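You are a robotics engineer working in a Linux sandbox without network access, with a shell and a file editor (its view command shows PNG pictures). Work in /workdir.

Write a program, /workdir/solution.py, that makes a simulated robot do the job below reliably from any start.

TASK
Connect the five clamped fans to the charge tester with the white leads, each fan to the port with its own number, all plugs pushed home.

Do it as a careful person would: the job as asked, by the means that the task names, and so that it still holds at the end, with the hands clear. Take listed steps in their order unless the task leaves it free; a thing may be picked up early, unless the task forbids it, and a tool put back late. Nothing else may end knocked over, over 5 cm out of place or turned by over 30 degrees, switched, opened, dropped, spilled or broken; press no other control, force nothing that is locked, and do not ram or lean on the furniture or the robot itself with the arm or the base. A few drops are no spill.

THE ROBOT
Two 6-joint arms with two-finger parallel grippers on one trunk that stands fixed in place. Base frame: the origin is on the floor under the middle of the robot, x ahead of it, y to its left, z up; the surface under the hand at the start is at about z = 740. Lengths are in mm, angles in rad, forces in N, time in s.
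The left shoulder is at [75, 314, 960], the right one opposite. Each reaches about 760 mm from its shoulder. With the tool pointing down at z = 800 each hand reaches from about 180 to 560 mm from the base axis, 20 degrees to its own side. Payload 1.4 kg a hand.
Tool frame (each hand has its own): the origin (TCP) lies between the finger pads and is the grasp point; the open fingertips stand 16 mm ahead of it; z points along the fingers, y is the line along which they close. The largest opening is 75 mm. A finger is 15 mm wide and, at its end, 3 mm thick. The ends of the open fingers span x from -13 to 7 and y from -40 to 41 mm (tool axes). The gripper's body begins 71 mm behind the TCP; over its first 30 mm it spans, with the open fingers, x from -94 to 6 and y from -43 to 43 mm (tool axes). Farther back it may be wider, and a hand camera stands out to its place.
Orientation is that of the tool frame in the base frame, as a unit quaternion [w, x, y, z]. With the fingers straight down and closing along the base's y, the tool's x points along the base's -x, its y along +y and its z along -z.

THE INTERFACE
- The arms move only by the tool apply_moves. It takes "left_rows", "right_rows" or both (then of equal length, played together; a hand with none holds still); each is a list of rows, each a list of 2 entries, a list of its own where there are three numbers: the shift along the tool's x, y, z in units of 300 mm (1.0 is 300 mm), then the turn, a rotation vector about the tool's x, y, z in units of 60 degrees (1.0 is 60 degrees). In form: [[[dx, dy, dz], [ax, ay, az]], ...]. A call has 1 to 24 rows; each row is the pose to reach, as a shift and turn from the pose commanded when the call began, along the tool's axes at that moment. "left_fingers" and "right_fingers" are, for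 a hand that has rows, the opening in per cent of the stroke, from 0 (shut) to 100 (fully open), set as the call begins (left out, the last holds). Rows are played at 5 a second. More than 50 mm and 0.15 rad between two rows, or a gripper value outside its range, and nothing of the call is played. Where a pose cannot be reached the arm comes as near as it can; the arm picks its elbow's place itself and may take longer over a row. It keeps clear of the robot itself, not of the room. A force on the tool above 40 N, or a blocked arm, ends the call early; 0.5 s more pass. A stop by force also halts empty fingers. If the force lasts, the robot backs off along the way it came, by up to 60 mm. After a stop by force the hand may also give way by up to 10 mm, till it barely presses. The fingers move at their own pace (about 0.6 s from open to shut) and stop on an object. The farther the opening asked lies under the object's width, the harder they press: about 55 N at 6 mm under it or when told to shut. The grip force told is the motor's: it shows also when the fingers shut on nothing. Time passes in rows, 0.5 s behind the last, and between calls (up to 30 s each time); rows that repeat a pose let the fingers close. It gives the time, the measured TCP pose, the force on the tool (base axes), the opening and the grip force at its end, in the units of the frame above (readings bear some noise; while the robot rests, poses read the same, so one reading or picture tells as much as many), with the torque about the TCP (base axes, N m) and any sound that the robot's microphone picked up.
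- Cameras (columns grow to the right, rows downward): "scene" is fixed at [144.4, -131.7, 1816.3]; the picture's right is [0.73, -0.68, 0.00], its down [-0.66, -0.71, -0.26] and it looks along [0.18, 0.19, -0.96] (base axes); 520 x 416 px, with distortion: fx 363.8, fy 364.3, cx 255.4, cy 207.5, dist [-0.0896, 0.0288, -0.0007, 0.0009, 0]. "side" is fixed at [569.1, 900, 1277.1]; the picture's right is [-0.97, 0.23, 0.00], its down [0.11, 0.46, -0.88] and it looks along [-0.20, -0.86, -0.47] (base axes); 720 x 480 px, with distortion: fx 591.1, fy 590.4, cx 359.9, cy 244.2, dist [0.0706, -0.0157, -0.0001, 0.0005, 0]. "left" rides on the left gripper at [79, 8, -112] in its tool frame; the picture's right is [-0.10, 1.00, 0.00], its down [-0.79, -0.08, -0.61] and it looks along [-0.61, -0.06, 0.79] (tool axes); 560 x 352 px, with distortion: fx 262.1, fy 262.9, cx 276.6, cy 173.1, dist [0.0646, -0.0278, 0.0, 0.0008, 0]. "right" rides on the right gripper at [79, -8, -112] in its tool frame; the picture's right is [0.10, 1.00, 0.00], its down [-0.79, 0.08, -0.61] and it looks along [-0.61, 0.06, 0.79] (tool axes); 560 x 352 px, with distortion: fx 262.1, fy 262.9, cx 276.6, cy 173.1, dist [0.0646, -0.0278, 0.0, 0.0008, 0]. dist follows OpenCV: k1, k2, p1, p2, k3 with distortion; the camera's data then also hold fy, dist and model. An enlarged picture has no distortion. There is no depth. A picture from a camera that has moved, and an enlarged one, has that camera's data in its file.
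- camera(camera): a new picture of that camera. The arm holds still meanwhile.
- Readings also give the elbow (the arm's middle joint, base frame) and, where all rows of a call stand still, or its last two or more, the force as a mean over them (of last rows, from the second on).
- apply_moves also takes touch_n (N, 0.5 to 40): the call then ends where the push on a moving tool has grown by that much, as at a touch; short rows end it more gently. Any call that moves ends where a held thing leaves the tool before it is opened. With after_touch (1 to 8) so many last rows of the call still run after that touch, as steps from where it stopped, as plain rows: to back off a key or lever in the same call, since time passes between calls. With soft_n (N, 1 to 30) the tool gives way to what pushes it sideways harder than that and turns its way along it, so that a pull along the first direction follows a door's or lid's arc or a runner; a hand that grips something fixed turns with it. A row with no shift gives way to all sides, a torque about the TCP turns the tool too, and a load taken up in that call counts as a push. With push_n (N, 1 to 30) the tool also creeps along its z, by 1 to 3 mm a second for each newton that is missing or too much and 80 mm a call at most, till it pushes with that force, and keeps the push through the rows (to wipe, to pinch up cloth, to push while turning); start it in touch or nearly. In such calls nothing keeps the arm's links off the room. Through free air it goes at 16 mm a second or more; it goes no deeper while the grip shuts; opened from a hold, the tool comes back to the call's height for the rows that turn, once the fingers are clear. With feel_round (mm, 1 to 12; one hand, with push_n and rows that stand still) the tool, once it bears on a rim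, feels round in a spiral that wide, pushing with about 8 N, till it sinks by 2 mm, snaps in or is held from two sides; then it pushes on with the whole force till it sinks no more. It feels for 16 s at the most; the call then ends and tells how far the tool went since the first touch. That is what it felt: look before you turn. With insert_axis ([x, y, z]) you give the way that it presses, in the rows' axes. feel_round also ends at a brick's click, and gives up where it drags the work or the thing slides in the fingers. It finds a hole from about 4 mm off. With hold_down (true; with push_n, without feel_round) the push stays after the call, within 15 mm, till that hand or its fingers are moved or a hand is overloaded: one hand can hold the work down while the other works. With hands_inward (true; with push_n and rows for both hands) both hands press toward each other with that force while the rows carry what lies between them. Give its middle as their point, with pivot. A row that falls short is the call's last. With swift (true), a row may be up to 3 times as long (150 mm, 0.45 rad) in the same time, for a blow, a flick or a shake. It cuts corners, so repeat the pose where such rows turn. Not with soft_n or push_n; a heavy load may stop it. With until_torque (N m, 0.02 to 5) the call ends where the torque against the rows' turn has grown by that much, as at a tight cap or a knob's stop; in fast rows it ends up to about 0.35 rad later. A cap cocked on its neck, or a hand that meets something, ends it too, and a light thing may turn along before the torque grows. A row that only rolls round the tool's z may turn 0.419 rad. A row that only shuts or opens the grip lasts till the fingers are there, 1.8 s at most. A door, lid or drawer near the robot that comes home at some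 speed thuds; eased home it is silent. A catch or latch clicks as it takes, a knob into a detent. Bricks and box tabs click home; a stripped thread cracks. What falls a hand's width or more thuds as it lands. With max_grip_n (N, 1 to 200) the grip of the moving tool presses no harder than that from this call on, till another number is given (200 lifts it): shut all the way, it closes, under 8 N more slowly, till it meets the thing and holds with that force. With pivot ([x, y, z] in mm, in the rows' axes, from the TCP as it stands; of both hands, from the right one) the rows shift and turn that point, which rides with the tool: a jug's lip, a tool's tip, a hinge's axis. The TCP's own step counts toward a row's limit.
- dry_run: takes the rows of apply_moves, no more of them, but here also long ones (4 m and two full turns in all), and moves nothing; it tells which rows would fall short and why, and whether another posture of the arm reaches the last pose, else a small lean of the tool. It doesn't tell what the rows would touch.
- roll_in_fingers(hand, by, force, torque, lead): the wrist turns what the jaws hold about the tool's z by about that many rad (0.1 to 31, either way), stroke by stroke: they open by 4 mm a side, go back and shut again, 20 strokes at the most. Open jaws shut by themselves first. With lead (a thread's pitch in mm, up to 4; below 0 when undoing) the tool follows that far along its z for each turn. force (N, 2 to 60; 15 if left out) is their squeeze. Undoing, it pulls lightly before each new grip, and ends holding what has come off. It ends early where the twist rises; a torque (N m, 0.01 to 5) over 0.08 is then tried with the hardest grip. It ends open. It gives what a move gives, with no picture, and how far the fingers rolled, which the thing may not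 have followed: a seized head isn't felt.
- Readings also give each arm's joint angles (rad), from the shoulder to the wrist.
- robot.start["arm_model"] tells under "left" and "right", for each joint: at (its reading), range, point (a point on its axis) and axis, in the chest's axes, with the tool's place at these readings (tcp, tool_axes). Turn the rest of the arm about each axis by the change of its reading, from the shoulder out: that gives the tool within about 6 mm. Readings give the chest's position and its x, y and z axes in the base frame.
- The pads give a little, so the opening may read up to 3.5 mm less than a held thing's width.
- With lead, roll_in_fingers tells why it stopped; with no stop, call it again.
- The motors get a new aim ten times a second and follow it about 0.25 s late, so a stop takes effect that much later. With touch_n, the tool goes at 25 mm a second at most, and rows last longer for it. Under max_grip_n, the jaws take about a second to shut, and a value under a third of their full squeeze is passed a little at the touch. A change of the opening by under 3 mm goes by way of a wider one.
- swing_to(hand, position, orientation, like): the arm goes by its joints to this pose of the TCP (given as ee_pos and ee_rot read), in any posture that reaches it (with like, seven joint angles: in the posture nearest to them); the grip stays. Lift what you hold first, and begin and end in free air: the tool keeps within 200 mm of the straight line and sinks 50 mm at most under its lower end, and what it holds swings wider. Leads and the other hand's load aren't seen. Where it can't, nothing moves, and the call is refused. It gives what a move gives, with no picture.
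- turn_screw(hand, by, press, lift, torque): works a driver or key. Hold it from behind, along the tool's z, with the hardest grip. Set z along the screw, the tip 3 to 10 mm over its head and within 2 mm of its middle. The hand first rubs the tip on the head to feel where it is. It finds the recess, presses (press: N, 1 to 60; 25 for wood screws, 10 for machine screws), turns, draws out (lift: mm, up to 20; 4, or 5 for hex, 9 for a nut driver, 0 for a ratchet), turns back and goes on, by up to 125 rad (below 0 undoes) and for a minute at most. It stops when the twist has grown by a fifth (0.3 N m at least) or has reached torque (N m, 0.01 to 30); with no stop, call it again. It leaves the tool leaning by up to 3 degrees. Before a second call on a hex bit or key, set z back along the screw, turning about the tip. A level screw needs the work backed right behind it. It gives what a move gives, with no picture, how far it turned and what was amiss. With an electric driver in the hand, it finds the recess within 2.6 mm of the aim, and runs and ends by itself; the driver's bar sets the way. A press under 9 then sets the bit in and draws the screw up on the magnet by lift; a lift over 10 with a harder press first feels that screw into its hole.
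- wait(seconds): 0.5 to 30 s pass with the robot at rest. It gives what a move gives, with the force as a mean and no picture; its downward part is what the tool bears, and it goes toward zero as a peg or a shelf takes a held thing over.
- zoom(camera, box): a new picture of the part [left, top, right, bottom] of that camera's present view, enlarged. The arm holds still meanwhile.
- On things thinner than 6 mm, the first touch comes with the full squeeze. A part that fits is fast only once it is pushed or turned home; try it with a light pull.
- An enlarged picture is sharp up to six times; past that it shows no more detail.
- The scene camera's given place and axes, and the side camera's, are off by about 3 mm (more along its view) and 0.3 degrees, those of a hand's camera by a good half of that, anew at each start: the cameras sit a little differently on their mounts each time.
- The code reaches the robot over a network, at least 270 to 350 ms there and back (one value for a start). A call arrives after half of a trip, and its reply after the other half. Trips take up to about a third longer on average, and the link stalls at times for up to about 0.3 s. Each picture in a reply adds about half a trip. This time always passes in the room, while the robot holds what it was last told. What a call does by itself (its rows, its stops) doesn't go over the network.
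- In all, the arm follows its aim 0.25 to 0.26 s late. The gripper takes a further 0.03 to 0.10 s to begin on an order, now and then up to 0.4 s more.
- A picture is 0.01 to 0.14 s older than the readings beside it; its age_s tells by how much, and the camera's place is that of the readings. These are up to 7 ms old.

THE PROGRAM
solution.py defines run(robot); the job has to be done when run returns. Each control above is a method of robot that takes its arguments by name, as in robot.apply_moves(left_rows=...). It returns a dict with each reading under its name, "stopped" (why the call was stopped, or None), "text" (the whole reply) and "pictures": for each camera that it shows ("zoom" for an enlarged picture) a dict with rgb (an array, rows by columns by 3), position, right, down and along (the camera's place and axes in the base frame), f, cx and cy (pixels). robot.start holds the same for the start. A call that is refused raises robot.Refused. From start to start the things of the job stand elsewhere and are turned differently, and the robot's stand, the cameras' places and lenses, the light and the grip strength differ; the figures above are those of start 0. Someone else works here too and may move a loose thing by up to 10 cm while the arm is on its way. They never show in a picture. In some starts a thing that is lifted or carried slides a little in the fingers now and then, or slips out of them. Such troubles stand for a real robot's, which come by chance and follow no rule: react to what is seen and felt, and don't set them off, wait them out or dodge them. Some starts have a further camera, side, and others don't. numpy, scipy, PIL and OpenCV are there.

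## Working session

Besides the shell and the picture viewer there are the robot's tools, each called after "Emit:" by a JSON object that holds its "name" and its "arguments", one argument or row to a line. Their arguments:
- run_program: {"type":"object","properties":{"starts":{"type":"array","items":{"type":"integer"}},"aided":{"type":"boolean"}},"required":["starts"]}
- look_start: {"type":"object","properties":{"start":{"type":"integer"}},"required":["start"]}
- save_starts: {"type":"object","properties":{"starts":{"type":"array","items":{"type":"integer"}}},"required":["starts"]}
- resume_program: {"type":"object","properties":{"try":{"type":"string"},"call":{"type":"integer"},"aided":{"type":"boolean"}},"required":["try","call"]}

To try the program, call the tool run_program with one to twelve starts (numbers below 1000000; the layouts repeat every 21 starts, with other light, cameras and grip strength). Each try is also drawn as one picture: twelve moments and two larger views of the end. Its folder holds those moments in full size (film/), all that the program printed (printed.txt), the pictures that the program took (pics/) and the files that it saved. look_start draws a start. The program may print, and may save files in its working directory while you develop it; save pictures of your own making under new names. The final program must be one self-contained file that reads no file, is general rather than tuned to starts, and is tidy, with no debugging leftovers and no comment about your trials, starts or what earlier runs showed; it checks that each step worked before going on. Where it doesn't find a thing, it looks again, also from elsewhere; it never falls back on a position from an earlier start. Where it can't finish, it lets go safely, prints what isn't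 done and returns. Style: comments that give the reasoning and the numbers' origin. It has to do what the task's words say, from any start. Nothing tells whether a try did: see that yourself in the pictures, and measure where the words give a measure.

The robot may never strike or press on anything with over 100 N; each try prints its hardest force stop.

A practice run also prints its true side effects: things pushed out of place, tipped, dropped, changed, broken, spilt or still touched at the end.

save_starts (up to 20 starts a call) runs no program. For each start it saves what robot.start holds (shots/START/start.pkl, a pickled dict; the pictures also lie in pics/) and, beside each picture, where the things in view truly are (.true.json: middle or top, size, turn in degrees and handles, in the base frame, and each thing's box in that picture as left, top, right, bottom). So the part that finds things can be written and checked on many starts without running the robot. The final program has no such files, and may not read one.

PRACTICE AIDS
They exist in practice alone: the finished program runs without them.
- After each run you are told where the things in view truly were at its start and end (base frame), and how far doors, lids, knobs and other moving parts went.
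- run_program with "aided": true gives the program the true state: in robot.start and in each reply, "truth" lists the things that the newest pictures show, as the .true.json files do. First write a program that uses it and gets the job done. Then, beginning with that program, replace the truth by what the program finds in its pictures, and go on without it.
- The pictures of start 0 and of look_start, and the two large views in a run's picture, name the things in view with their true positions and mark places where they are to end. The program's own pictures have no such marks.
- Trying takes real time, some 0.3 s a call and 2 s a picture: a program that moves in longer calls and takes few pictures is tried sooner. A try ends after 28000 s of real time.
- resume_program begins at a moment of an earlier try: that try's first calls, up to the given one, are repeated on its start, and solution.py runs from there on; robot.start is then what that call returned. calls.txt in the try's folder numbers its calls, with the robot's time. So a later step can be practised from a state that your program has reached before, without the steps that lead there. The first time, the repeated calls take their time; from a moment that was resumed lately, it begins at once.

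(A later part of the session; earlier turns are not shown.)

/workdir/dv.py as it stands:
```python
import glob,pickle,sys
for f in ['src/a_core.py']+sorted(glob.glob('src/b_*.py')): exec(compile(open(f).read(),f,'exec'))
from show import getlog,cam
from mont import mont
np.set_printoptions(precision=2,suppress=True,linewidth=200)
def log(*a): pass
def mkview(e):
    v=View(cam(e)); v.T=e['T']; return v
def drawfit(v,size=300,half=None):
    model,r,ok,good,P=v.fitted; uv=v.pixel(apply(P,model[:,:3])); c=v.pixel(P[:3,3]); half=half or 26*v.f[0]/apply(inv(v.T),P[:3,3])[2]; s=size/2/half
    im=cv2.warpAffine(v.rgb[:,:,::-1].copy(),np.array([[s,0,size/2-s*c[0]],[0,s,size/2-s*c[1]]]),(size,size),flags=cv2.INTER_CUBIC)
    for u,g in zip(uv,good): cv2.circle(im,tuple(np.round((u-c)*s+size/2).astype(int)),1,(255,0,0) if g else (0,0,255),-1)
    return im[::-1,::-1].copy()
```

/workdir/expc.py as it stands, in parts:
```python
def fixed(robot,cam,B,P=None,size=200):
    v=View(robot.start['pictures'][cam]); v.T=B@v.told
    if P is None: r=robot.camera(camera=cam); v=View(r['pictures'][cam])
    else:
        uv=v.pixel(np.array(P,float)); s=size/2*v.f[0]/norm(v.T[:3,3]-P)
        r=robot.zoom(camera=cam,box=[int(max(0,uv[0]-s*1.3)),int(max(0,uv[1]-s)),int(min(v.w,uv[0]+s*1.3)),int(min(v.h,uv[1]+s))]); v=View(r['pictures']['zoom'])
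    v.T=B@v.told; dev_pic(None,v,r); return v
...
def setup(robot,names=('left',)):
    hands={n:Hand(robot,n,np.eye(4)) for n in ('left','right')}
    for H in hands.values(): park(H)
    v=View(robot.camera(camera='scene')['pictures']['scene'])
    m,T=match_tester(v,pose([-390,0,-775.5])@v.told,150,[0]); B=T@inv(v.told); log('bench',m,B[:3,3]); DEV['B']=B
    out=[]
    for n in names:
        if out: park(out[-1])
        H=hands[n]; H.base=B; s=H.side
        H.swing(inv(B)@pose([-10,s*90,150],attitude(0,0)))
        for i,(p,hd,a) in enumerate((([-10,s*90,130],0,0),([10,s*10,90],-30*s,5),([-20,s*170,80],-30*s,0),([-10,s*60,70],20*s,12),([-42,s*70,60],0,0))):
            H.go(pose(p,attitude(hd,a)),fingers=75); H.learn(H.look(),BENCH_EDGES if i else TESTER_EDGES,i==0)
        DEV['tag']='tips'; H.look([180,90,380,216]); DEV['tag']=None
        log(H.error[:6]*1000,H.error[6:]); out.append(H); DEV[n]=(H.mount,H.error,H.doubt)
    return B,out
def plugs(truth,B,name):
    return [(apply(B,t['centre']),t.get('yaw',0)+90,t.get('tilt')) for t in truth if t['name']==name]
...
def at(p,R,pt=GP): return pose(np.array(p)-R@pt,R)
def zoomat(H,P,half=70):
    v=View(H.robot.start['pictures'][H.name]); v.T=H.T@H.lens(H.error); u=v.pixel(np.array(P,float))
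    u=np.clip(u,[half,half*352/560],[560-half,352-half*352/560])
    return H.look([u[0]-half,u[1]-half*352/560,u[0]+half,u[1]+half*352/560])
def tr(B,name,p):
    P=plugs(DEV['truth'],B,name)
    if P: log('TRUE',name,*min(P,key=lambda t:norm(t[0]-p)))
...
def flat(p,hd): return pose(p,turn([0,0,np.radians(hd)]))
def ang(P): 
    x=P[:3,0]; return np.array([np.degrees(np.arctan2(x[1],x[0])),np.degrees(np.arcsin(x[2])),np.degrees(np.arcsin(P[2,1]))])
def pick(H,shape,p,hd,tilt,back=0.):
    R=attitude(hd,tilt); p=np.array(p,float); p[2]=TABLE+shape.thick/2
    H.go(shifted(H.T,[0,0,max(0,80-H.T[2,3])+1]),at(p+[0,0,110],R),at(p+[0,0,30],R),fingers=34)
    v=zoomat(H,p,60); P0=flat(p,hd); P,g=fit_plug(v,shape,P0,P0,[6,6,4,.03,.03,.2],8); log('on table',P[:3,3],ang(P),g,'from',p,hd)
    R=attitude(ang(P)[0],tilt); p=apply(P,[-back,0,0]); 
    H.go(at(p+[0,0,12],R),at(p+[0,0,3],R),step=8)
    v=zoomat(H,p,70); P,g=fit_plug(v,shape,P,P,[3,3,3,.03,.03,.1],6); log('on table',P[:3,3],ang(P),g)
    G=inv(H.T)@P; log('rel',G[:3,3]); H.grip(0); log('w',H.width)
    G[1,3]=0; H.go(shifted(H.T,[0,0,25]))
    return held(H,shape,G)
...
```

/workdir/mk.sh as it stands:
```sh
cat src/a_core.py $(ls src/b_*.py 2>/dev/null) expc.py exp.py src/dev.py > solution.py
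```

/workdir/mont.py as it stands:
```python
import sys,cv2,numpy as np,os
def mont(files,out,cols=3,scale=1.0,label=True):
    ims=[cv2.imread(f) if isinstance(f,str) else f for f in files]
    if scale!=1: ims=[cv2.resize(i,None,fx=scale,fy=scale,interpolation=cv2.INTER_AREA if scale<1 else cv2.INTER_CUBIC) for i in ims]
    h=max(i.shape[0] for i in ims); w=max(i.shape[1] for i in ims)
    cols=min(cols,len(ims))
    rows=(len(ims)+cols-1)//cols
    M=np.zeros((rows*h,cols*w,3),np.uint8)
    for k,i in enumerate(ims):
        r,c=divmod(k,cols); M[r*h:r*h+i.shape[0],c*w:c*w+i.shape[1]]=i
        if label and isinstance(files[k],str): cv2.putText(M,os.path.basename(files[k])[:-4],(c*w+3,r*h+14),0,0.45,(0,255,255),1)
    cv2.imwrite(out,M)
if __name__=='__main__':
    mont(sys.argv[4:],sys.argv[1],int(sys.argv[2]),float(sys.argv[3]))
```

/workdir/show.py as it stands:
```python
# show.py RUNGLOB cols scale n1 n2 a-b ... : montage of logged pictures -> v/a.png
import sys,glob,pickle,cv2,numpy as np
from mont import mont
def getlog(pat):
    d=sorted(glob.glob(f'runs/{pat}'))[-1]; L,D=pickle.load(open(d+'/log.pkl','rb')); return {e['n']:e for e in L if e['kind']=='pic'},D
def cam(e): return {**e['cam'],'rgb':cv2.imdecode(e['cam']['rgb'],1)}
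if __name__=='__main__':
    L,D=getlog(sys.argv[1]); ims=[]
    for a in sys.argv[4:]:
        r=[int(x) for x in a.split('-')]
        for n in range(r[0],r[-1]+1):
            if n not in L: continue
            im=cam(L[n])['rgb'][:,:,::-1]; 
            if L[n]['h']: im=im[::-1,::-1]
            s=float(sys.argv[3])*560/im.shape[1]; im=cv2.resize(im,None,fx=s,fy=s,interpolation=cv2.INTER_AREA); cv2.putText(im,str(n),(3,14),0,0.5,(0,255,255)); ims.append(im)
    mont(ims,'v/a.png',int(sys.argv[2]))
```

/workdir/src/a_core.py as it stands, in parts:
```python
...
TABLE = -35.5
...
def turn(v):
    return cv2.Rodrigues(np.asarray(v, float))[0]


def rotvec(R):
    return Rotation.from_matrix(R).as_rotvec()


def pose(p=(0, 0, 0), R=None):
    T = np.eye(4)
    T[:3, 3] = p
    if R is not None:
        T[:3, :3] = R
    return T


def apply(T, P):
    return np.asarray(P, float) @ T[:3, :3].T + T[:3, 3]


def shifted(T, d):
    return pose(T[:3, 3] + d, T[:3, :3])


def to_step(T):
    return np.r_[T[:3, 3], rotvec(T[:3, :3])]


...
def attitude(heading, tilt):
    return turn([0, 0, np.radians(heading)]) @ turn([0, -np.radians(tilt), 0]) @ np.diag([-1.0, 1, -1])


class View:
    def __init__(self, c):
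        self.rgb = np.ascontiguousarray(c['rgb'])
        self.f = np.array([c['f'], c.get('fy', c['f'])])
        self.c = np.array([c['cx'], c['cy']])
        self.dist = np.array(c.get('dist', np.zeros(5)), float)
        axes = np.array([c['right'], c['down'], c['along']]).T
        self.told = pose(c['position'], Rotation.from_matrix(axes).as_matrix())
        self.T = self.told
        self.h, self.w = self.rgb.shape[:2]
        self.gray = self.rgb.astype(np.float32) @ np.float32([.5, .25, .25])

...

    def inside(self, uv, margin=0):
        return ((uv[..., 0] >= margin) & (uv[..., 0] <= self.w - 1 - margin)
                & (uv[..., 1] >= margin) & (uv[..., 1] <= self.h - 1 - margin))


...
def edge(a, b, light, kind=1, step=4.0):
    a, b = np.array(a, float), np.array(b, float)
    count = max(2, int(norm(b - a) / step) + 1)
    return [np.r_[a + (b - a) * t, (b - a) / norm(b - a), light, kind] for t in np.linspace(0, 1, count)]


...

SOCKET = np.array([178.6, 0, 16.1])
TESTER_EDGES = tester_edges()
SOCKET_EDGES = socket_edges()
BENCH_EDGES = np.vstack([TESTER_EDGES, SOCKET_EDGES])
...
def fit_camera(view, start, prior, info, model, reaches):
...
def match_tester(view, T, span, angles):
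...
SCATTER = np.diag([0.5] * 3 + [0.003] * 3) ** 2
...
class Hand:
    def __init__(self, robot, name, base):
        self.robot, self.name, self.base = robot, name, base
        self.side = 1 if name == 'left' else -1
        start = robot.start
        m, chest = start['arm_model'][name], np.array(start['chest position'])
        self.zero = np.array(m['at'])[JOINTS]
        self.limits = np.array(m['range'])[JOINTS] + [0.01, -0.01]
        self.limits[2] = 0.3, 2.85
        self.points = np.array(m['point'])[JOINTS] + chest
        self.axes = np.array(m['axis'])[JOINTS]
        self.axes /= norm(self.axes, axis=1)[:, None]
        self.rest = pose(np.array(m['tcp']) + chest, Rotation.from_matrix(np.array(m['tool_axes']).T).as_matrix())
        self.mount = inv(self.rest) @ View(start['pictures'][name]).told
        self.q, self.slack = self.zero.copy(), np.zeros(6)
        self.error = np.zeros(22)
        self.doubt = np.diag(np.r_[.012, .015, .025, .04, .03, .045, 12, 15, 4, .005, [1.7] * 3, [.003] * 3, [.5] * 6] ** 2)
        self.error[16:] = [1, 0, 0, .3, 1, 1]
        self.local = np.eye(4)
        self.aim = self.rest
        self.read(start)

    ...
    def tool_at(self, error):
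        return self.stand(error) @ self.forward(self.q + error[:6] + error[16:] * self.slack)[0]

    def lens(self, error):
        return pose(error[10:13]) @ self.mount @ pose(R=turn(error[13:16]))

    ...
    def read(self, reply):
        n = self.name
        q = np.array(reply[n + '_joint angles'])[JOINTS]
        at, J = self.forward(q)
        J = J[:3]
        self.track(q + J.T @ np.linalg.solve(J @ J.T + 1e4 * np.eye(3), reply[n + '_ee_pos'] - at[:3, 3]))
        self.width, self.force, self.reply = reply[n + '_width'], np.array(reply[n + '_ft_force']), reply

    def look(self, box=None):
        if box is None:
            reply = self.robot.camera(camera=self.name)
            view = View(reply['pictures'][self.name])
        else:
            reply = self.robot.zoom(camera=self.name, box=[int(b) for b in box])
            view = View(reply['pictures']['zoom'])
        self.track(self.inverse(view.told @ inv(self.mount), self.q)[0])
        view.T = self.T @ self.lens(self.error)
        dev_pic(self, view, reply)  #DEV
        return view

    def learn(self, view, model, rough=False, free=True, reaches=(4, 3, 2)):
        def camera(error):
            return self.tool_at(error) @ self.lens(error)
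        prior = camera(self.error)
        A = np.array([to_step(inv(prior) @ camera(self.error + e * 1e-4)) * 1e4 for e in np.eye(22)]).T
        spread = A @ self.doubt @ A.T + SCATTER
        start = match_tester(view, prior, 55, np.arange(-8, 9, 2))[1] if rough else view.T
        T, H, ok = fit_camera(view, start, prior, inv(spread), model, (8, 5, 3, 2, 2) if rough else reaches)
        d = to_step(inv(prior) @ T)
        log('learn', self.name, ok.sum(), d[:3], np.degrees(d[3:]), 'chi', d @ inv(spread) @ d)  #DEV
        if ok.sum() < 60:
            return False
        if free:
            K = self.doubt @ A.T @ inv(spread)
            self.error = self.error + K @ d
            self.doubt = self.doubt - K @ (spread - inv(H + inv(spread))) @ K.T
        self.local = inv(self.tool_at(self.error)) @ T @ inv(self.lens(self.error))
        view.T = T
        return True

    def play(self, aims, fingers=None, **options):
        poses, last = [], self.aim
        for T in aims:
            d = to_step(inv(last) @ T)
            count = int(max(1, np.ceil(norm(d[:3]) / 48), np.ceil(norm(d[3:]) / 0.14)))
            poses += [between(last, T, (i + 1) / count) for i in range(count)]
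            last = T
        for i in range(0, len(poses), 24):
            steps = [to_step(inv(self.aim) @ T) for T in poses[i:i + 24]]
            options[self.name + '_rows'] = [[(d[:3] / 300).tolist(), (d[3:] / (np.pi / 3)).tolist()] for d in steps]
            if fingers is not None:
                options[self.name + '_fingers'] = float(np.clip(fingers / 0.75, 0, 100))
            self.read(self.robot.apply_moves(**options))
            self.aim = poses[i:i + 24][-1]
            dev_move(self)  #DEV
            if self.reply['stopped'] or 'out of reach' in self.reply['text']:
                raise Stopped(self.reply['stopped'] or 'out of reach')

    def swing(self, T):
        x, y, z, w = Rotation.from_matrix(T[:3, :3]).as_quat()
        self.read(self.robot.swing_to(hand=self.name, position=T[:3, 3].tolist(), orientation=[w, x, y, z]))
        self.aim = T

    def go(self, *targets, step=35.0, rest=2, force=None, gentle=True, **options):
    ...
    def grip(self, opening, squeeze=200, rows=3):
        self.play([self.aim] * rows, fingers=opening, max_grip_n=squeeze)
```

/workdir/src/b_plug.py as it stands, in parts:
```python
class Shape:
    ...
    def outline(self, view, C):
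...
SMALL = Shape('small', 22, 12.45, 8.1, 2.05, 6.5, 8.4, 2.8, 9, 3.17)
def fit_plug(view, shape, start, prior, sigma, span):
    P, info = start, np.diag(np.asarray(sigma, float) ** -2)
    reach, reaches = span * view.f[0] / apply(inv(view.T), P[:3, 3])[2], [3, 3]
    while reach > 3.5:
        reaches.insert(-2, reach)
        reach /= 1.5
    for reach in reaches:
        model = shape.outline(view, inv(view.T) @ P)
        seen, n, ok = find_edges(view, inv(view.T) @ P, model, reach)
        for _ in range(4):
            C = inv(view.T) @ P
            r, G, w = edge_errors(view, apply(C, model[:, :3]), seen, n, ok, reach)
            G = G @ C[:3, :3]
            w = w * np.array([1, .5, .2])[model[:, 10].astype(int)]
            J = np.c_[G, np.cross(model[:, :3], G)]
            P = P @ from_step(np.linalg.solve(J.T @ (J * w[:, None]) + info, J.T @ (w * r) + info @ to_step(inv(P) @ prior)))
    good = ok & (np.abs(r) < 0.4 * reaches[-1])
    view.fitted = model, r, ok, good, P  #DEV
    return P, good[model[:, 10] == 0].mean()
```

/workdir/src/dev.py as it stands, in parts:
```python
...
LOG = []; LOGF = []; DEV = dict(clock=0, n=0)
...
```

View /workdir/v/a.png

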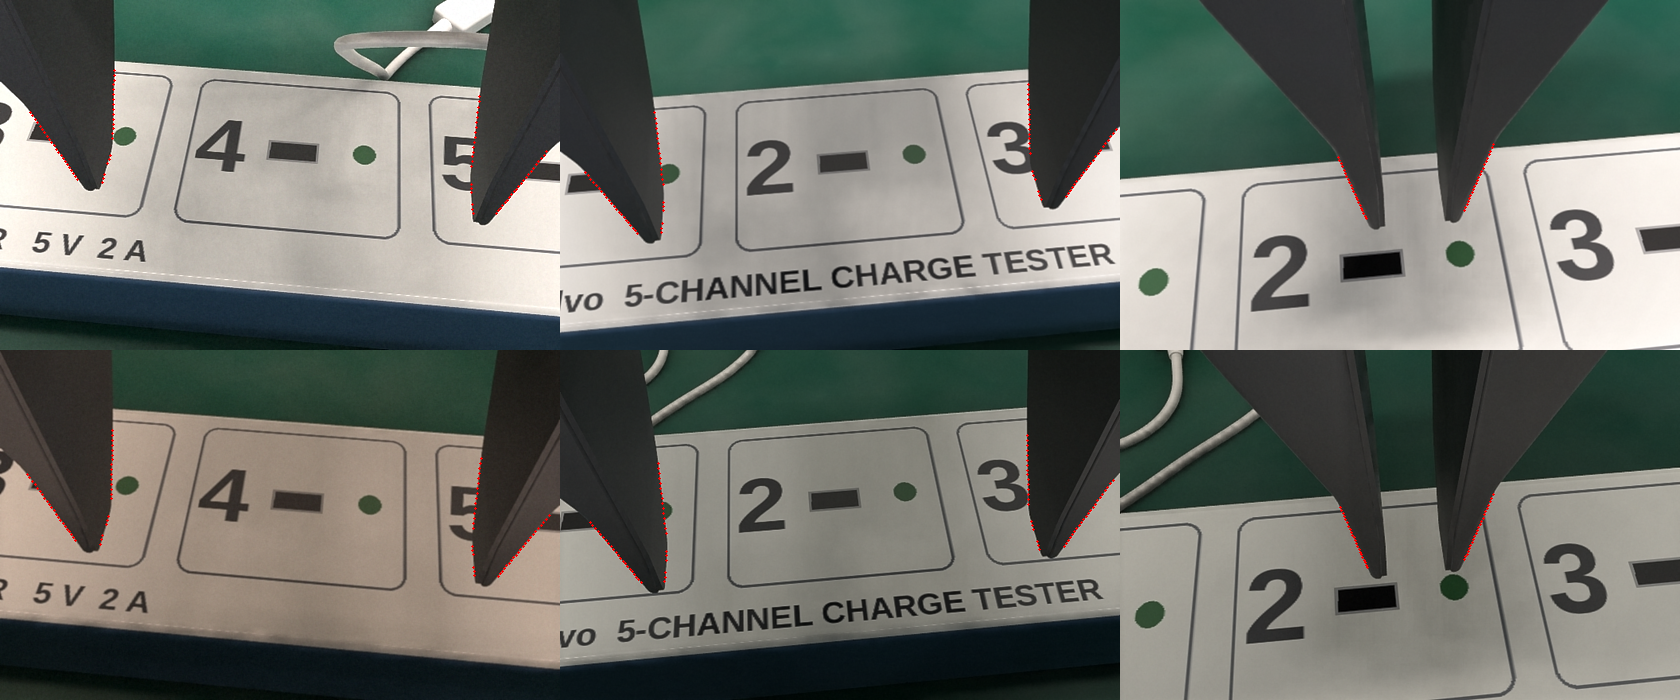

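```bash
cd /workdir
python3 - <<'E'
s=open('src/a_core.py').read()
s=s.replace("np.r_[.012, .015, .025, .04, .03, .045, 12, 15, 4, .005, [1.7] * 3,","np.r_[.012, .012, .02, .045, .035, .06, 12, 15, 3, .005, [1.9] * 3,")
s=s.replace("[.5] * 6] ** 2)\n        self.error[16:] = [1, 0, 0, .3, 1, 1]","[.3] * 6] ** 2)\n        self.error[16:] = [1.25, .1, .2, .4, 1.15, .8]")
s=s.replace('''SOCKET = np.array(''','''def finger_edges():
    M = []
    for s in (-1, 1):
        heel, toe = HEEL + [0, s * 37.45, 0], TOE + [0, s * 37.45, 0]
        front, back = np.array([-.667, 0, -.745]), np.array([0, s * .18, -1])
        M += edge(heel - [2, 0, 0], toe + [2, 0, 0], [0, -s, 0], 1, 1)
        M += edge(toe + 2 * front, toe + 16 * front, [0, -s, 0], 1, 1)
        M += edge(heel + [0, s * 2.84, 0] + 4 * back, heel + [0, s * 2.84, 0] + 25 * back, [0, s, 0], 1, 1)
    return np.array(M)


def in_fingers(P, opening, margin=0.0):
    back, out = HEEL[2] - P[..., 2], np.abs(P[..., 1]) - opening / 2
    return ((back > -margin) & (out > -margin) & (out < margin + np.maximum(2.84 + .18 * back, .55 * back - 7))
            & (P[..., 0] < HEEL[0] + margin) & (P[..., 0] > TOE[0] - .9 * back - margin))


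HEEL = np.array([6.1, 0, 14.6])
TOE = np.array([-4.8, 0, 14.6])
FINGER_EDGES = finger_edges()
SOCKET = np.array(''')
a=s.index('    def learn('); b=s.index('    def play(')
s=s[:a]+'''    def predict(self, camera):
        prior = camera(self.error)
        return prior, np.array([to_step(inv(prior) @ camera(self.error + e * 1e-4)) * 1e4 for e in np.eye(22)]).T

    def absorb(self, A, spread, d, H):
        K = self.doubt @ A.T @ inv(spread)
        self.error = self.error + K @ d
        self.doubt = self.doubt - K @ (spread - inv(H + inv(spread))) @ K.T

    def learn_fingers(self, view):
        prior, A = self.predict(self.lens)
        spread = A @ self.doubt @ A.T + SCATTER / 25
        T, H, ok = fit_camera(view, prior, prior, inv(spread), FINGER_EDGES, (25, 18, 12, 8, 5, 3, 3))
        log('fingers', self.name, ok.mean(), to_step(inv(prior) @ T)[:3])  #DEV
        if ok.mean() < 0.6:
            return False
        self.absorb(A, spread, to_step(inv(prior) @ T), H)
        self.local = np.eye(4)
        return True

    def learn(self, view, model=BENCH_EDGES, free=True, least=60):
        prior, A = self.predict(lambda error: self.tool_at(error) @ self.lens(error))
        spread = A @ self.doubt @ A.T + SCATTER
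        lever = np.array([[1, 0, 0, 0, 200, 0], [0, 1, 0, -200, 0, 0], [0, 0, 0, 0, 0, 100]])
        unsure = np.sqrt(np.trace(lever @ spread @ lever.T))
        start = match_tester(view, prior, min(60, 4 * unsure), np.arange(-10, 11, 2))[1] if unsure > 3 else view.T
        scale = view.f[0] / 260
        T, H, ok = fit_camera(view, start, prior, inv(spread), model, (8 * scale, 5 * scale, 3 * scale, 2 + scale / 2, 2))
        d = to_step(inv(prior) @ T)
        log('learn', self.name, ok.sum(), unsure, d[:3], np.degrees(d[3:]), 'chi', d @ inv(spread) @ d)  #DEV
        if ok.sum() < (150 if unsure > 3 else least):
            return False
        if free:
            self.absorb(A, spread, d, H)
        self.local = inv(self.tool_at(self.error)) @ T @ inv(self.lens(self.error))
        view.T = T
        return True

'''+s[b:]
s=s.replace('''        view.T = self.T @ self.lens(self.error)
''','''        view.T, view.lens, view.opening = self.T @ self.lens(self.error), self.lens(self.error), self.width
''')
s=s.replace('''    def inside(self, uv''','''    def hidden(self, X):
        if self.lens is None:
            return np.zeros(len(X), bool)
        reach = norm(X, axis=1)[:, None, None]
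        way = X[:, None] / reach * (np.minimum(reach, 190) - np.arange(0, 110, 2.0)[:, None])
        return in_fingers(apply(self.lens, way), self.opening, 0.4).any(1)

    def inside(self, uv''')
s=s.replace("        self.T = self.told\n","        self.T, self.lens, self.opening = self.told, None, None\n")
open('src/a_core.py','w').write(s)
s=open('src/b_plug.py').read()
s=s.replace('''        model = shape.outline(view, inv(view.T) @ P)
''','''        model = shape.outline(view, inv(view.T) @ P)
        model = model[~view.hidden(apply(inv(view.T) @ P, model[:, :3]))]
        if (model[:, 10] == 0).sum() < 12:
            return P, 0.0
''')
open('src/b_plug.py','w').write(s)
s=open('dv.py').read()
s=s.replace("v.T=e['T']; return v","v.T=e['T']; v.lens=e['lens']; v.opening=e['w']; return v")
open('dv.py','w').write(s)
s=open('expc.py').read()
s=s.replace("        H.swing(inv(B)@pose([-10,s*90,150],attitude(0,0)))\n","")
s=s.replace("H.go(pose(p,attitude(hd,a)),fingers=75); H.learn(H.look(),BENCH_EDGES if i else TESTER_EDGES,i==0)","H.go(pose(p,attitude(hd,a)),fingers=75); H.learn(H.look())")
s=s.replace("H.look([180,90,380,216]);","H.learn_fingers(H.look([180,90,380,216]));")
a=s.index('def pick')
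s=s[:a]+'''def grasp(P,shape,tilt,up=0.):
    R=attitude(ang(P)[0],tilt); return at(apply(P,[-4.5,0,0])+[0,0,0.8+up-shape.thick/2],R,HEEL)
def pick(H,shape,p,hd,tilt):
    p=np.array(p,float); p[2]=TABLE+shape.thick/2; P=flat(p,hd)
    H.go(shifted(H.T,[0,0,max(0,80-H.T[2,3])+1]),grasp(P,shape,tilt,110),grasp(P,shape,tilt,30),fingers=34)
    v=zoomat(H,p,60); P,g=fit_plug(v,shape,P,P,[6,6,4,.1,.03,.2],8); log('on table',P[:3,3],ang(P),g,'from',p,hd)
    for i in range(4):
        H.go(*([shifted(H.T,[0,0,4])] if i>1 else []),grasp(P,shape,tilt,9 if i==0 else 4),grasp(P,shape,tilt,6 if i==0 else 0),step=8)
        v=zoomat(H,P[:3,3],55); P,g=fit_plug(v,shape,P,P,[3,3,3,.1,.03,.1],5); e=apply(inv(P),apply(H.T,HEEL))-[-4.5,0,0.8-shape.thick/2]; log('on table',P[:3,3],ang(P),g,'heel err',e)
        if abs(e[0])<1.5 and abs(e[1])<4 and e[2]<1.0: break
    G=inv(H.T)@P; H.grip(0); log('rel',G[:3,3],'w',H.width)
    G=pose(G[:3,3]*[1,0,1],turn([0,np.arctan2(-G[2,0],G[0,0]),0])); log('pred',G[:3,3],np.degrees(rotvec(G[:3,:3]))); H.go(shifted(H.T,[0,0,25]))
    return held(H,shape,G)
def held(H,shape,G,v=None,span=2,sigma=[1,.3,1,.01,.05,.01]):
    v=v or zoomat(H,(H.T@G)[:3,3],47); P=H.T@G; P,g=fit_plug(v,shape,P,P,sigma,span); G=inv(H.T)@P; LOG[-1]['fit']=v.fitted
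    log('held',G[:3,3],np.degrees(rotvec(G[:3,:3])),g,'world',P[:3,3],ang(P),'tip',apply(P,shape.tip)); return G
'''
open('expc.py','w').write(s)
E
cat > exp.py <<'E'
def run(robot):
    B,(H,)=setup(robot)
    P=plugs(robot.start['truth'],B,'small plug'); p,hd,_=min(P,key=lambda t:norm(t[0][:2]-[80,260])); log(p,hd)
    G=pick(H,SMALL,p+H.error[6:9],hd,30)
    S=SOCKET+[0,70,0]
    def tipat(d): return pose(S+d-SMALL.tip)@inv(G)
    T=shifted(H.T,[0,0,230]); H.go(T); fixed(robot,'side',B,T[:3,3]-[50,0,130],340); tr(B,'wide plug',T[:3,3]-[50,0,130]); log('TRUE tool',H.T[:3,3])
    for d in ([-40,30,220],[-40,30,160],[-40,30,110],[-30,15,60],[-20,0,10]):
        H.go(tipat(d)); fixed(robot,'side',B,[100,100,80],340); tr(B,'wide plug',[100,120,0]); log('TRUE tool',H.T[:3,3])
    H.learn(H.look()); G=held(H,SMALL,G)
    def see(tag,free=False):
        v=zoomat(H,S-[5,0,0],135); H.learn(v,SOCKET_EDGES,free=free,least=30); P=H.T@G; P2,g=fit_plug(v,SMALL,P,P,[.5,.3,.5,.01,.05,.01],1.5)
        log('SEE',tag,apply(P,SMALL.tip)-S,ang(P),'refit',apply(P2,SMALL.tip)-S,ang(P2)[1],g,'F',H.force); return apply(P,SMALL.tip)-S
    H.go(tipat([-12,0,0]),step=10)
    for dy,dz in ((0,0),(0,1),(0,-1),(1.5,0),(-1.5,0),(0,2),(0,-2),(3,0),(-3,0),(0,3.5),(0,-3.5)):
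        H.go(tipat([1,dy,dz]),step=3,force=np.array([1.,0,0])); see('touch %s %s'%(dy,dz))
        H.go(shifted(H.T,[2,0,0]),step=0.7,force=np.array([6.,0,0]),rest=3); see('   in')
        H.go(H.T,rest=3); H.go(shifted(H.T,[-12,0,0]),step=4)
    H.go(tipat([1,0,0]),step=3,force=np.array([1.,0,0])); see('touch')
    for F in (3,6,8,10,12,14):
        H.go(tipat([6.5,0,0]),step=2,force=np.array([F,0,0.]),rest=4); t=H.reply['text']; see('F%d'%F)
        if 'snap' in t: break
    fixed(robot,'side',B,[170,70,15],80); tr(B,'small plug',S)
    H.go(H.T,rest=4); see('relax')
    H.grip(30); log(H.T[:3,3]); v=zoomat(H,S-[5,0,0],135); H.learn(v,SOCKET_EDGES,free=False,least=30); held(H,SMALL,inv(H.T)@pose(S-[11,0,0]),sigma=[2,2,2,.05,.05,.05])
    H.go(shifted(H.T,[-10,0,40]),at([120,70,100],attitude(0,10))); H.look(); fixed(robot,'side',B,[100,70,15],260); tr(B,'small plug',[170,70,15]); tr(B,'wide plug',[100,120,0])
E
sh mk.sh
```

```text
(no output)
```

Emit:
{"name": "run_program", "arguments": {
  "starts": [0,3],
  "aided": true
}}

```text
start 0: the program ran to its end; ended at 195 s after 125 calls; force stops 0; side effects: none; picture: runs/012_start0/film.png
truly, at the start (base frame, mm): charging lead middle [543.0, 265.0, 742.0]; wide plug middle [603.0, 335.0, 744.0], turned -54.0 degrees; small plug middle [628.0, 301.0, 744.0], turned -54.0 degrees; charging lead middle [449.0, 347.0, 742.0]; wide plug middle [538.0, 374.0, 744.0], turned -86.0 degrees; small plug middle [541.0, 332.0, 744.0], turned -86.0 degrees; charging lead middle [355.0, 238.0, 742.0]; wide plug middle [424.0, 300.0, 744.0], turned -61.0 degrees; small plug middle [444.0, 263.0, 744.0], turned -61.0 degrees; charging lead middle [437.0, -157.0, 757.0]; wide plug middle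 [464.0, -85.0, 744.0], turned -104.0 degrees; small plug middle [455.0, -125.0, 745.0], turned -104.0 degrees; charging lead middle [521.0, -167.0, 742.0]; wide plug middle [610.0, -195.0, 744.0], turned -121.0 degrees; small plug middle [588.0, -231.0, 744.0], turned -121.0 degrees
truly, at the end (base frame, mm): charging lead middle [543.0, 265.0, 742.0]; wide plug middle [603.0, 335.0, 744.0], turned -54.0 degrees; small plug middle [628.0, 301.0, 744.0], turned -54.0 degrees; charging lead middle [449.0, 347.0, 742.0]; wide plug middle [538.0, 374.0, 744.0], turned -86.0 degrees; small plug middle [541.0, 332.0, 744.0], turned -86.0 degrees; charging lead middle [450.0, 87.0, 778.0]; wide plug middle [451.0, 189.0, 750.0], turned -19.0 degrees; small plug middle [563.0, 90.0, 791.0], turned -90.0 degrees; charging lead middle [437.0, -157.0, 757.0]; wide plug middle [464.0, -85.0, 744.0], turned -104.0 degrees; small plug middle [455.0, -125.0, 745.0], turned -104.0 degrees; charging lead middle [521.0, -167.0, 742.0]; wide plug middle [610.0, -195.0, 744.0], turned -121.0 degrees; small plug middle [588.0, -231.0, 744.0], turned -121.0 degrees

start 3: the program ran to its end; ended at 206 s after 125 calls; force stops 0; side effects: none; picture: runs/012_start3/film.png
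truly, at the start (base frame, mm): charging lead middle [446.0, 478.0, 742.0]; wide plug middle [536.0, 497.0, 744.0], turned -91.0 degrees; small plug middle [535.0, 455.0, 744.0], turned -91.0 degrees; charging lead middle [416.0, 307.0, 742.0]; wide plug middle [495.0, 355.0, 744.0], turned -72.0 degrees; small plug middle [508.0, 315.0, 744.0], turned -72.0 degrees; charging lead middle [509.0, 256.0, 742.0]; wide plug middle [579.0, 317.0, 744.0], turned -62.0 degrees; small plug middle [599.0, 280.0, 744.0], turned -62.0 degrees; charging lead middle [499.0, -217.0, 742.0]; wide plug middle [585.0, -183.0, 744.0], turned -81.0 degrees; small plug middle [592.0, -224.0, 744.0], turned -81.0 degrees; charging lead middle [377.0, -314.0, 742.0]; wide plug middle [466.0, -286.0, 744.0], turned -85.0 degrees; small plug middle [469.0, -328.0, 744.0], turned -85.0 degrees
truly, at the end (base frame, mm): charging lead middle [446.0, 478.0, 742.0]; wide plug middle [536.0, 497.0, 744.0], turned -91.0 degrees; small plug middle [535.0, 455.0, 744.0], turned -91.0 degrees; charging lead middle [493.0, 112.0, 781.0]; wide plug middle [477.0, 226.0, 756.0], turned 11.0 degrees; small plug middle [613.0, 90.0, 791.0], turned -90.0 degrees; charging lead middle [509.0, 256.0, 742.0]; wide plug middle [579.0, 317.0, 744.0], turned -62.0 degrees; small plug middle [599.0, 280.0, 744.0], turned -62.0 degrees; charging lead middle [499.0, -217.0, 742.0]; wide plug middle [585.0, -183.0, 744.0], turned -81.0 degrees; small plug middle [592.0, -224.0, 744.0], turned -81.0 degrees; charging lead middle [377.0, -314.0, 742.0]; wide plug middle [466.0, -286.0, 744.0], turned -85.0 degrees; small plug middle [469.0, -328.0, 744.0], turned -85.0 degrees
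```

```bash
cd /workdir && for s in 0 3; do grep -E 'SEE|TEXT|held|TRUE|pred|on table|Error|fingers' runs/012_start$s/log.txt | cut -c8-150; done
```

```text
fingers left 0.90 [-0.3 -1.4  1.9]
on table [ 48.4 244.3 -29.5] [29.4 -0.4  0.5] 1.00 from [ 47.1 246.7 -31.4] 29.00
on table [ 48.2 243.7 -29.7] [29.4 -0.3  0.2] 1.00 heel err [-0.5 -0.2  5.7]
on table [ 48.3 243.9 -29.8] [29.4 -0.2  0.4] 0.97 heel err [-1.2  0.2 -0.3]
pred [-0.6 -0.  14.3] [  -0. -150.   -0.]
held [-0.8  0.1 14.1] [   0.2 -150.     0.2] 0.86 world [ 49.7 243.8  -3.7] [29.1 -0.1  0.1] tip [ 65.  252.3  -3.8]
TRUE wide plug [ 31.  281.  -16.5] 148.00 41
TRUE tool [ 42.7 239.9 235.3]
TRUE wide plug [ 54.  182.  -15.5] 148.00 33
TRUE tool [113.3  99.1 247.6]
TRUE wide plug [ 50.  172.  -21.5] 134.00 65
TRUE tool [113.8  99.3 187.9]
TRUE wide plug [ 50.  171.  -23.5] 127.00 70
TRUE tool [113.6 100.3 139.5]
TRUE wide plug [ 57.  168.  -24.5] 79.00 67
TRUE tool [124.   83.9  89.9]
TRUE wide plug [ 58.  168.  -25.5] 75.00 64
TRUE tool [132.1  70.   38.2]
held [-0.8  0.1 14.1] [   0.3 -150.1    0.2] 0.76 world [139.1  70.2  26.7] [-0.2 -0.4  0.3] tip [156.6  70.2  26.6]
SEE touch 0 0 [-1.4  0.1  1.3] [-0.  -0.5  0.2] refit [-1.5 -0.   0.9] -1.15 1.00 F [-4.7  1.7  0. ]
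SEE    in [0.2 0.6 1. ] [-0.1 -0.5  0. ] refit [0.1 0.5 0.6] -1.15 1.00 F [-8.7  1.8 -1.6]
SEE touch 0 1 [-1.4  2.   3.2] [ 0.3 -0.5  0.5] refit [-1.5  1.9  2.9] -1.01 1.00 F [-3.8  0.8  1.1]
SEE    in [-1.3  2.2  3.4] [ 0.3 -0.8  0.7] refit [-1.3  2.1  3. ] -1.52 1.00 F [-9.   1.9 -0.1]
SEE touch 0 -1 [-0.4 -0.3  1.3] [-0.1 -0.2 -0. ] refit [-0.4 -0.3  0.7] -1.60 0.93 F [-6.8  1.9  0.4]
SEE    in [ 0.3 -0.3  1.4] [-0.2 -0.1 -0. ] refit [ 0.2 -0.3  0.7] -1.47 0.93 F [-9.2  1.7 -1.3]
SEE touch 1.5 0 [-1.1 -1.   2.1] [-0.2 -0.  -0.3] refit [-1.2 -1.1  1.1] -2.23 0.97 F [-5.2  0.2 -0.3]
SEE    in [ 0.2 -0.6  1.8] [-0.2  0.  -0.4] refit [ 0.1 -0.6  0.9] -2.04 1.00 F [-8.5  1.4 -1.2]
SEE touch -1.5 0 [-1.3 -2.   3.3] [ 0.  -0.1  0. ] refit [-1.5 -2.   2.2] -2.35 0.97 F [-5.3  0.9  0. ]
SEE    in [ 0.5 -0.6  2.5] [-0.   0.   0.3] refit [ 0.4 -0.7  2.4] 0.04 0.86 F [-9.4  0.7 -0.8]
SEE touch 0 2 [-1.3 -2.4  4.8] [-0.3 -0.1 -0.2] refit [-1.3 -2.4  4.8] 0.18 0.87 F [-5.3  1.8  1.1]
SEE    in [-0.4 -1.7  4.1] [-0.5 -0.2 -0.1] refit [-0.4 -1.8  4. ] -0.09 0.86 F [-8.4  0.1 -0.1]
SEE touch 0 -2 [-0.8 -0.7  3. ] [-0.1  0.1  0. ] refit [-0.8 -0.8  2.9] 0.21 0.87 F [-6.2  0.6  1.7]
SEE    in [ 0.4 -0.4  2.8] [-0.   0.1  0. ] refit [ 0.3 -0.5  2.7] 0.15 0.86 F [-7.6 -0.1 -0.5]
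SEE touch 3 0 [-1.3  1.9  3. ] [-0.2  0.1 -0.2] refit [-1.3  1.9  2.9] 0.07 0.86 F [-4.7  1.2  0.3]
SEE    in [-0.5  2.   2.8] [-0.3  0.  -0.2] refit [-0.6  1.9  2.8] 0.16 0.87 F [-9.6  1.1 -0.4]
SEE touch -3 0 [-1.  -0.7  3.3] [ 0.2 -0.4  0.3] refit [-1.  -0.8  3.2] -0.34 0.86 F [-5.4  2.1  1.6]
SEE    in [-0.1 -0.7  3.3] [ 0.3 -0.2  0.4] refit [-0.2 -0.8  3.2] -0.27 0.86 F [-9.   1.4 -0.3]
SEE touch 0 3.5 [-1.1 -2.3  6.4] [-0.3 -0.3 -0.2] refit [-1.2 -2.4  6.3] -0.21 0.87 F [-4.3  0.7  0.6]
SEE    in [-0.8 -1.9  6.8] [-0.3 -0.2 -0.2] refit [-0.9 -2.   6.6] -0.21 0.86 F [-9.5  1.7  0. ]
SEE touch 0 -3.5 [-0.4 -0.5  3.7] [-0.1  0.2  0.2] refit [-0.5 -0.6  3.6] 0.27 0.87 F [-7.   1.7  2.3]
SEE    in [ 0.7 -0.3  3.5] [-0.1  0.1  0.4] refit [ 0.6 -0.3  3.4] 0.24 0.87 F [-9.3  1.7  1.2]
SEE touch [-0.7 -1.2  2.2] [-0.  -0.  -0.1] refit [-0.7 -1.3  2.2] 0.10 0.87 F [-5.   1.2  0.3]
SEE F3 [ 0.2 -0.8  2.7] [-0.5 -0.9  0.4] refit [ 0.2 -0.8  2.7] -0.57 0.87 F [-8.   1.6  2.3]
SEE F6 [ 0.9 -0.6  2.7] [-0.4 -0.8  0.4] refit [ 0.9 -0.6  2.7] -0.54 0.87 F [-9.8  0.1  0.7]
SEE F8 [ 1.8 -0.3  2.7] [-0.3 -0.7  0.3] refit [ 1.7 -0.4  2.6] -0.46 0.87 F [-11.1   0.3   0.5]
SEE F10 [ 3.1 -0.3  2.4] [-0.1 -0.5  0.1] refit [ 3.  -0.4  2.4] -0.28 0.87 F [-12.6   0.7  -0.6]
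TEXT ['heard: snap']
SEE F12 [ 6.3 -0.1  2.2] [ 0.1 -0.1 -0.1] refit [ 6.3 -0.2  2.1] 0.16 0.87 F [-14.2  -0.4   1. ]
TRUE small plug [170.   69.   16.5] 0.00 86
SEE relax [5.8 0.2 2.4] [-0.  -0.4 -0.1] refit [5.8 0.1 2.4] -0.22 0.87 F [-3.8  0.2  0.4]
held [ 4.8 -2.6 13.6] [   0.5 -147.1    0.3] 0.92 world [166.   69.8  17.7] [ 0.2 -2.6 -0.2] tip [183.5  69.9  16.9]
TRUE small plug [170.   69.   15.5] 0.00 88
TRUE wide plug [ 58.  168.  -25.5] 71.00 64
fingers left 0.91 [ 1.5 -1.1  0. ]
on table [ 61.3 296.  -30.1] [18.4 -0.7  0.3] 1.00 from [ 70.  293.6 -31.4] 18.00
on table [ 60.9 296.9 -30.5] [18.5 -0.5  0.4] 1.00 heel err [-0.  -2.5  7.9]
on table [ 61.1 296.9 -30.7] [18.5 -0.4  0.3] 1.00 heel err [0.1 1.2 0.8]
pred [ 1.1 -0.  14.7] [  -0.  -149.5   -0. ]
held [ 0.9  0.1 14.5] [  -0.1 -149.4    0.2] 0.97 world [ 60.6 298.8  -7.1] [18.9 -0.7  0.4] tip [ 77.2 304.5  -7.3]
TRUE wide plug [ 52.5 333.  -16.5] 137.00 42
TRUE tool [ 54.5 297.1 234.5]
TRUE wide plug [ 29.5 190.  -15.5] 151.00 34
TRUE tool [106.  101.1 225. ]
TRUE wide plug [ 29.5 190.  -15.5] 151.00 34
TRUE tool [115.7 102.1 189.3]
TRUE wide plug [ 29.5 190.  -15.5] 151.00 34
TRUE tool [113.8  98.4 134.4]
TRUE wide plug [ 29.5 190.  -15.5] 151.00 34
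TRUE tool [123.4  84.   91. ]
TRUE wide plug [ 29.5 190.  -15.5] 151.00 34
TRUE tool [133.2  69.3  41.1]
held [ 1.   0.1 14.5] [   0.1 -149.4    0.2] 0.97 world [138.8  69.2  28.3] [-0.6  0.1  0. ] tip [156.3  69.   28.4]
SEE touch 0 0 [-1.9 -0.1  3.1] [-0.1 -0.1 -0.2] refit [-2.  -0.1  3.1] 0.06 1.00 F [-5.5  1.2  0.5]
SEE    in [-0.5  0.6  1.1] [-0.  -0.3 -0.3] refit [-0.6  0.5  0.9] -0.70 1.00 F [-8.1  1.4 -0.6]
SEE touch 0 1 [-1.9  2.   4.2] [ 0.  -0.3  0.4] refit [-2.   1.9  4. ] -0.76 1.00 F [-6.4  1.9  0.9]
SEE    in [-1.1  2.8  3.9] [ 0.1 -0.4  0.4] refit [-1.2  2.8  3.7] -0.76 1.00 F [-9.9  1.9 -0.1]
SEE touch 0 -1 [-1.9  2.   2.4] [ 0.1 -0.6 -0. ] refit [-2.   2.   2.1] -1.02 1.00 F [-3.6  0.4 -0.2]
SEE    in [-1.6  2.2  2.4] [ 0.1 -0.9  0.1] refit [-1.7  2.1  2.1] -1.44 1.00 F [-8.3 -0.3  0.5]
SEE touch 1.5 0 [-1.9  2.3  3.4] [-0.1 -0.4  0.4] refit [-2.   2.2  3.2] -0.73 1.00 F [-7.1  0.4  0.4]
SEE    in [-1.7  2.9  3.1] [-0.2 -0.6  0.6] refit [-1.8  2.9  2.9] -1.01 1.00 F [-10.9   1.5  -0.2]
SEE touch -1.5 0 [-1.7  0.6  1.7] [ 0.2 -0.7 -0.1] refit [-1.8  0.5  1.3] -1.50 1.00 F [-5.6  2.1  0.8]
SEE    in [-0.1  0.9  1.5] [ 0.2 -0.9  0. ] refit [-0.2  0.9  1. ] -1.77 1.00 F [-6.9  0.1  0.2]
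SEE touch 0 2 [-1.8  2.6  5.1] [ 0.1 -0.4  0.6] refit [-2.   2.5  4.7] -1.02 1.00 F [-6.9  2.4  0.5]
SEE    in [-1.6  3.   5.1] [-0.1 -0.5  0.8] refit [-1.8  3.   4.6] -1.45 1.00 F [-10.8   1.8   0.6]
SEE touch 0 -2 [-1.3  0.7  1.8] [ 0.  -0.3 -0.1] refit [-1.5  0.6  1.2] -1.54 1.00 F [-6.4  2.   1.1]
SEE    in [-0.6  0.7  1.9] [ 0.  -0.7 -0. ] refit [-0.8  0.7  1.3] -1.96 1.00 F [-10.3   1.8  -0.2]
SEE touch 3 0 [-2.   4.5  2.8] [-0.1 -0.5  0.3] refit [-2.1  4.5  2.2] -1.86 1.00 F [-5.8  1.3  0.5]
SEE    in [-1.3  4.8  2.5] [-0.3 -1.1  0.4] refit [-1.5  4.8  1.9] -2.33 1.00 F [-8.2  0.8  0.3]
SEE touch -3 0 [-1.7  1.   2. ] [ 0.5 -0.4  0.5] refit [-1.9  1.   1.3] -1.74 1.00 F [-3.9  2.3  0.2]
SEE    in [-0.8  0.9  2. ] [ 0.5 -0.2  0.5] refit [-1.   0.9  1.3] -1.57 1.00 F [-10.3   1.5  -0.4]
SEE touch 0 3.5 [-1.8  0.5  5.8] [-0.2 -0.8 -0.1] refit [-2.   0.5  5.1] -2.19 1.00 F [-4.1 -0.3  0.6]
SEE    in [-1.   1.   5.7] [-0.2 -1.3  0.1] refit [-1.2  1.   5. ] -2.70 1.00 F [-10.9   1.4  -0.6]
SEE touch 0 -3.5 [-1.2  0.5  2.1] [-0.1 -0.2  0.1] refit [-1.4  0.5  1.2] -2.19 1.00 F [-6.5  0.3  2.3]
SEE    in [-0.1  0.9  1.9] [-0.1 -0.2  0.1] refit [-0.3  0.8  1.1] -2.12 1.00 F [-9.8  1.  -0.1]
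SEE touch [-1.4  1.1  2.7] [ 0.2 -0.3 -0.1] refit [-1.7  1.   1.4] -3.21 1.00 F [-5.1  3.2  0.1]
SEE F3 [-0.2  1.2  2.4] [-0.4 -1.2  0.5] refit [-0.5  1.2  1.2] -3.96 1.00 F [-9.   1.6  2.7]
SEE F6 [0.3 1.2 2.5] [-0.1 -1.2  0.2] refit [-0.   1.2  1.4] -3.65 1.00 F [-11.    0.4   1.8]
SEE F8 [1.5 0.9 2.4] [-0.1 -1.   0.1] refit [1.2 0.9 1.2] -3.80 1.00 F [-11.1   0.1   1.3]
SEE F10 [2.6 0.5 2.2] [-0.1 -0.9 -0. ] refit [2.3 0.4 0.9] -3.73 1.00 F [-12.1   0.3   0.2]
TEXT ['heard: snap']
SEE F12 [5.8 0.3 2. ] [-0.1 -0.2 -0.2] refit [5.5 0.2 0.7] -3.17 1.00 F [-10.9  -1.1   2.1]
TRUE small plug [170.5  66.   15.5] 0.00 86
SEE relax [5.3 0.6 2.2] [-0.2 -0.5 -0.2] refit [5.  0.5 1. ] -3.30 1.00 F [-1.8 -0.5  0.2]
held [ 6.  -4.2 15.5] [   0.2 -147.    -0. ] 0.95 world [165.9  70.3  17.8] [ 0.1 -2.4 -0.2] tip [183.4  70.3  17. ]
TRUE small plug [170.5  66.   15.5] 0.00 88
TRUE wide plug [ 34.5 202.  -19.5] 101.00 48
```

```bash
cd /workdir
python3 - <<'E'
from show import *
ims=[]
for s in (0,3):
    L,D=getlog('012_start%d'%s); E=[e for e in L.values() if e['h'] is None]
    for e in [E[i] for i in (0,1,2,3,5,7)]:
        im=cam(e)['rgb'][:,:,::-1]; ims.append(cv2.resize(im,(520,400),interpolation=cv2.INTER_AREA))
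mont(ims,'v/a.png',3)
E
```

```text
(no output)
```

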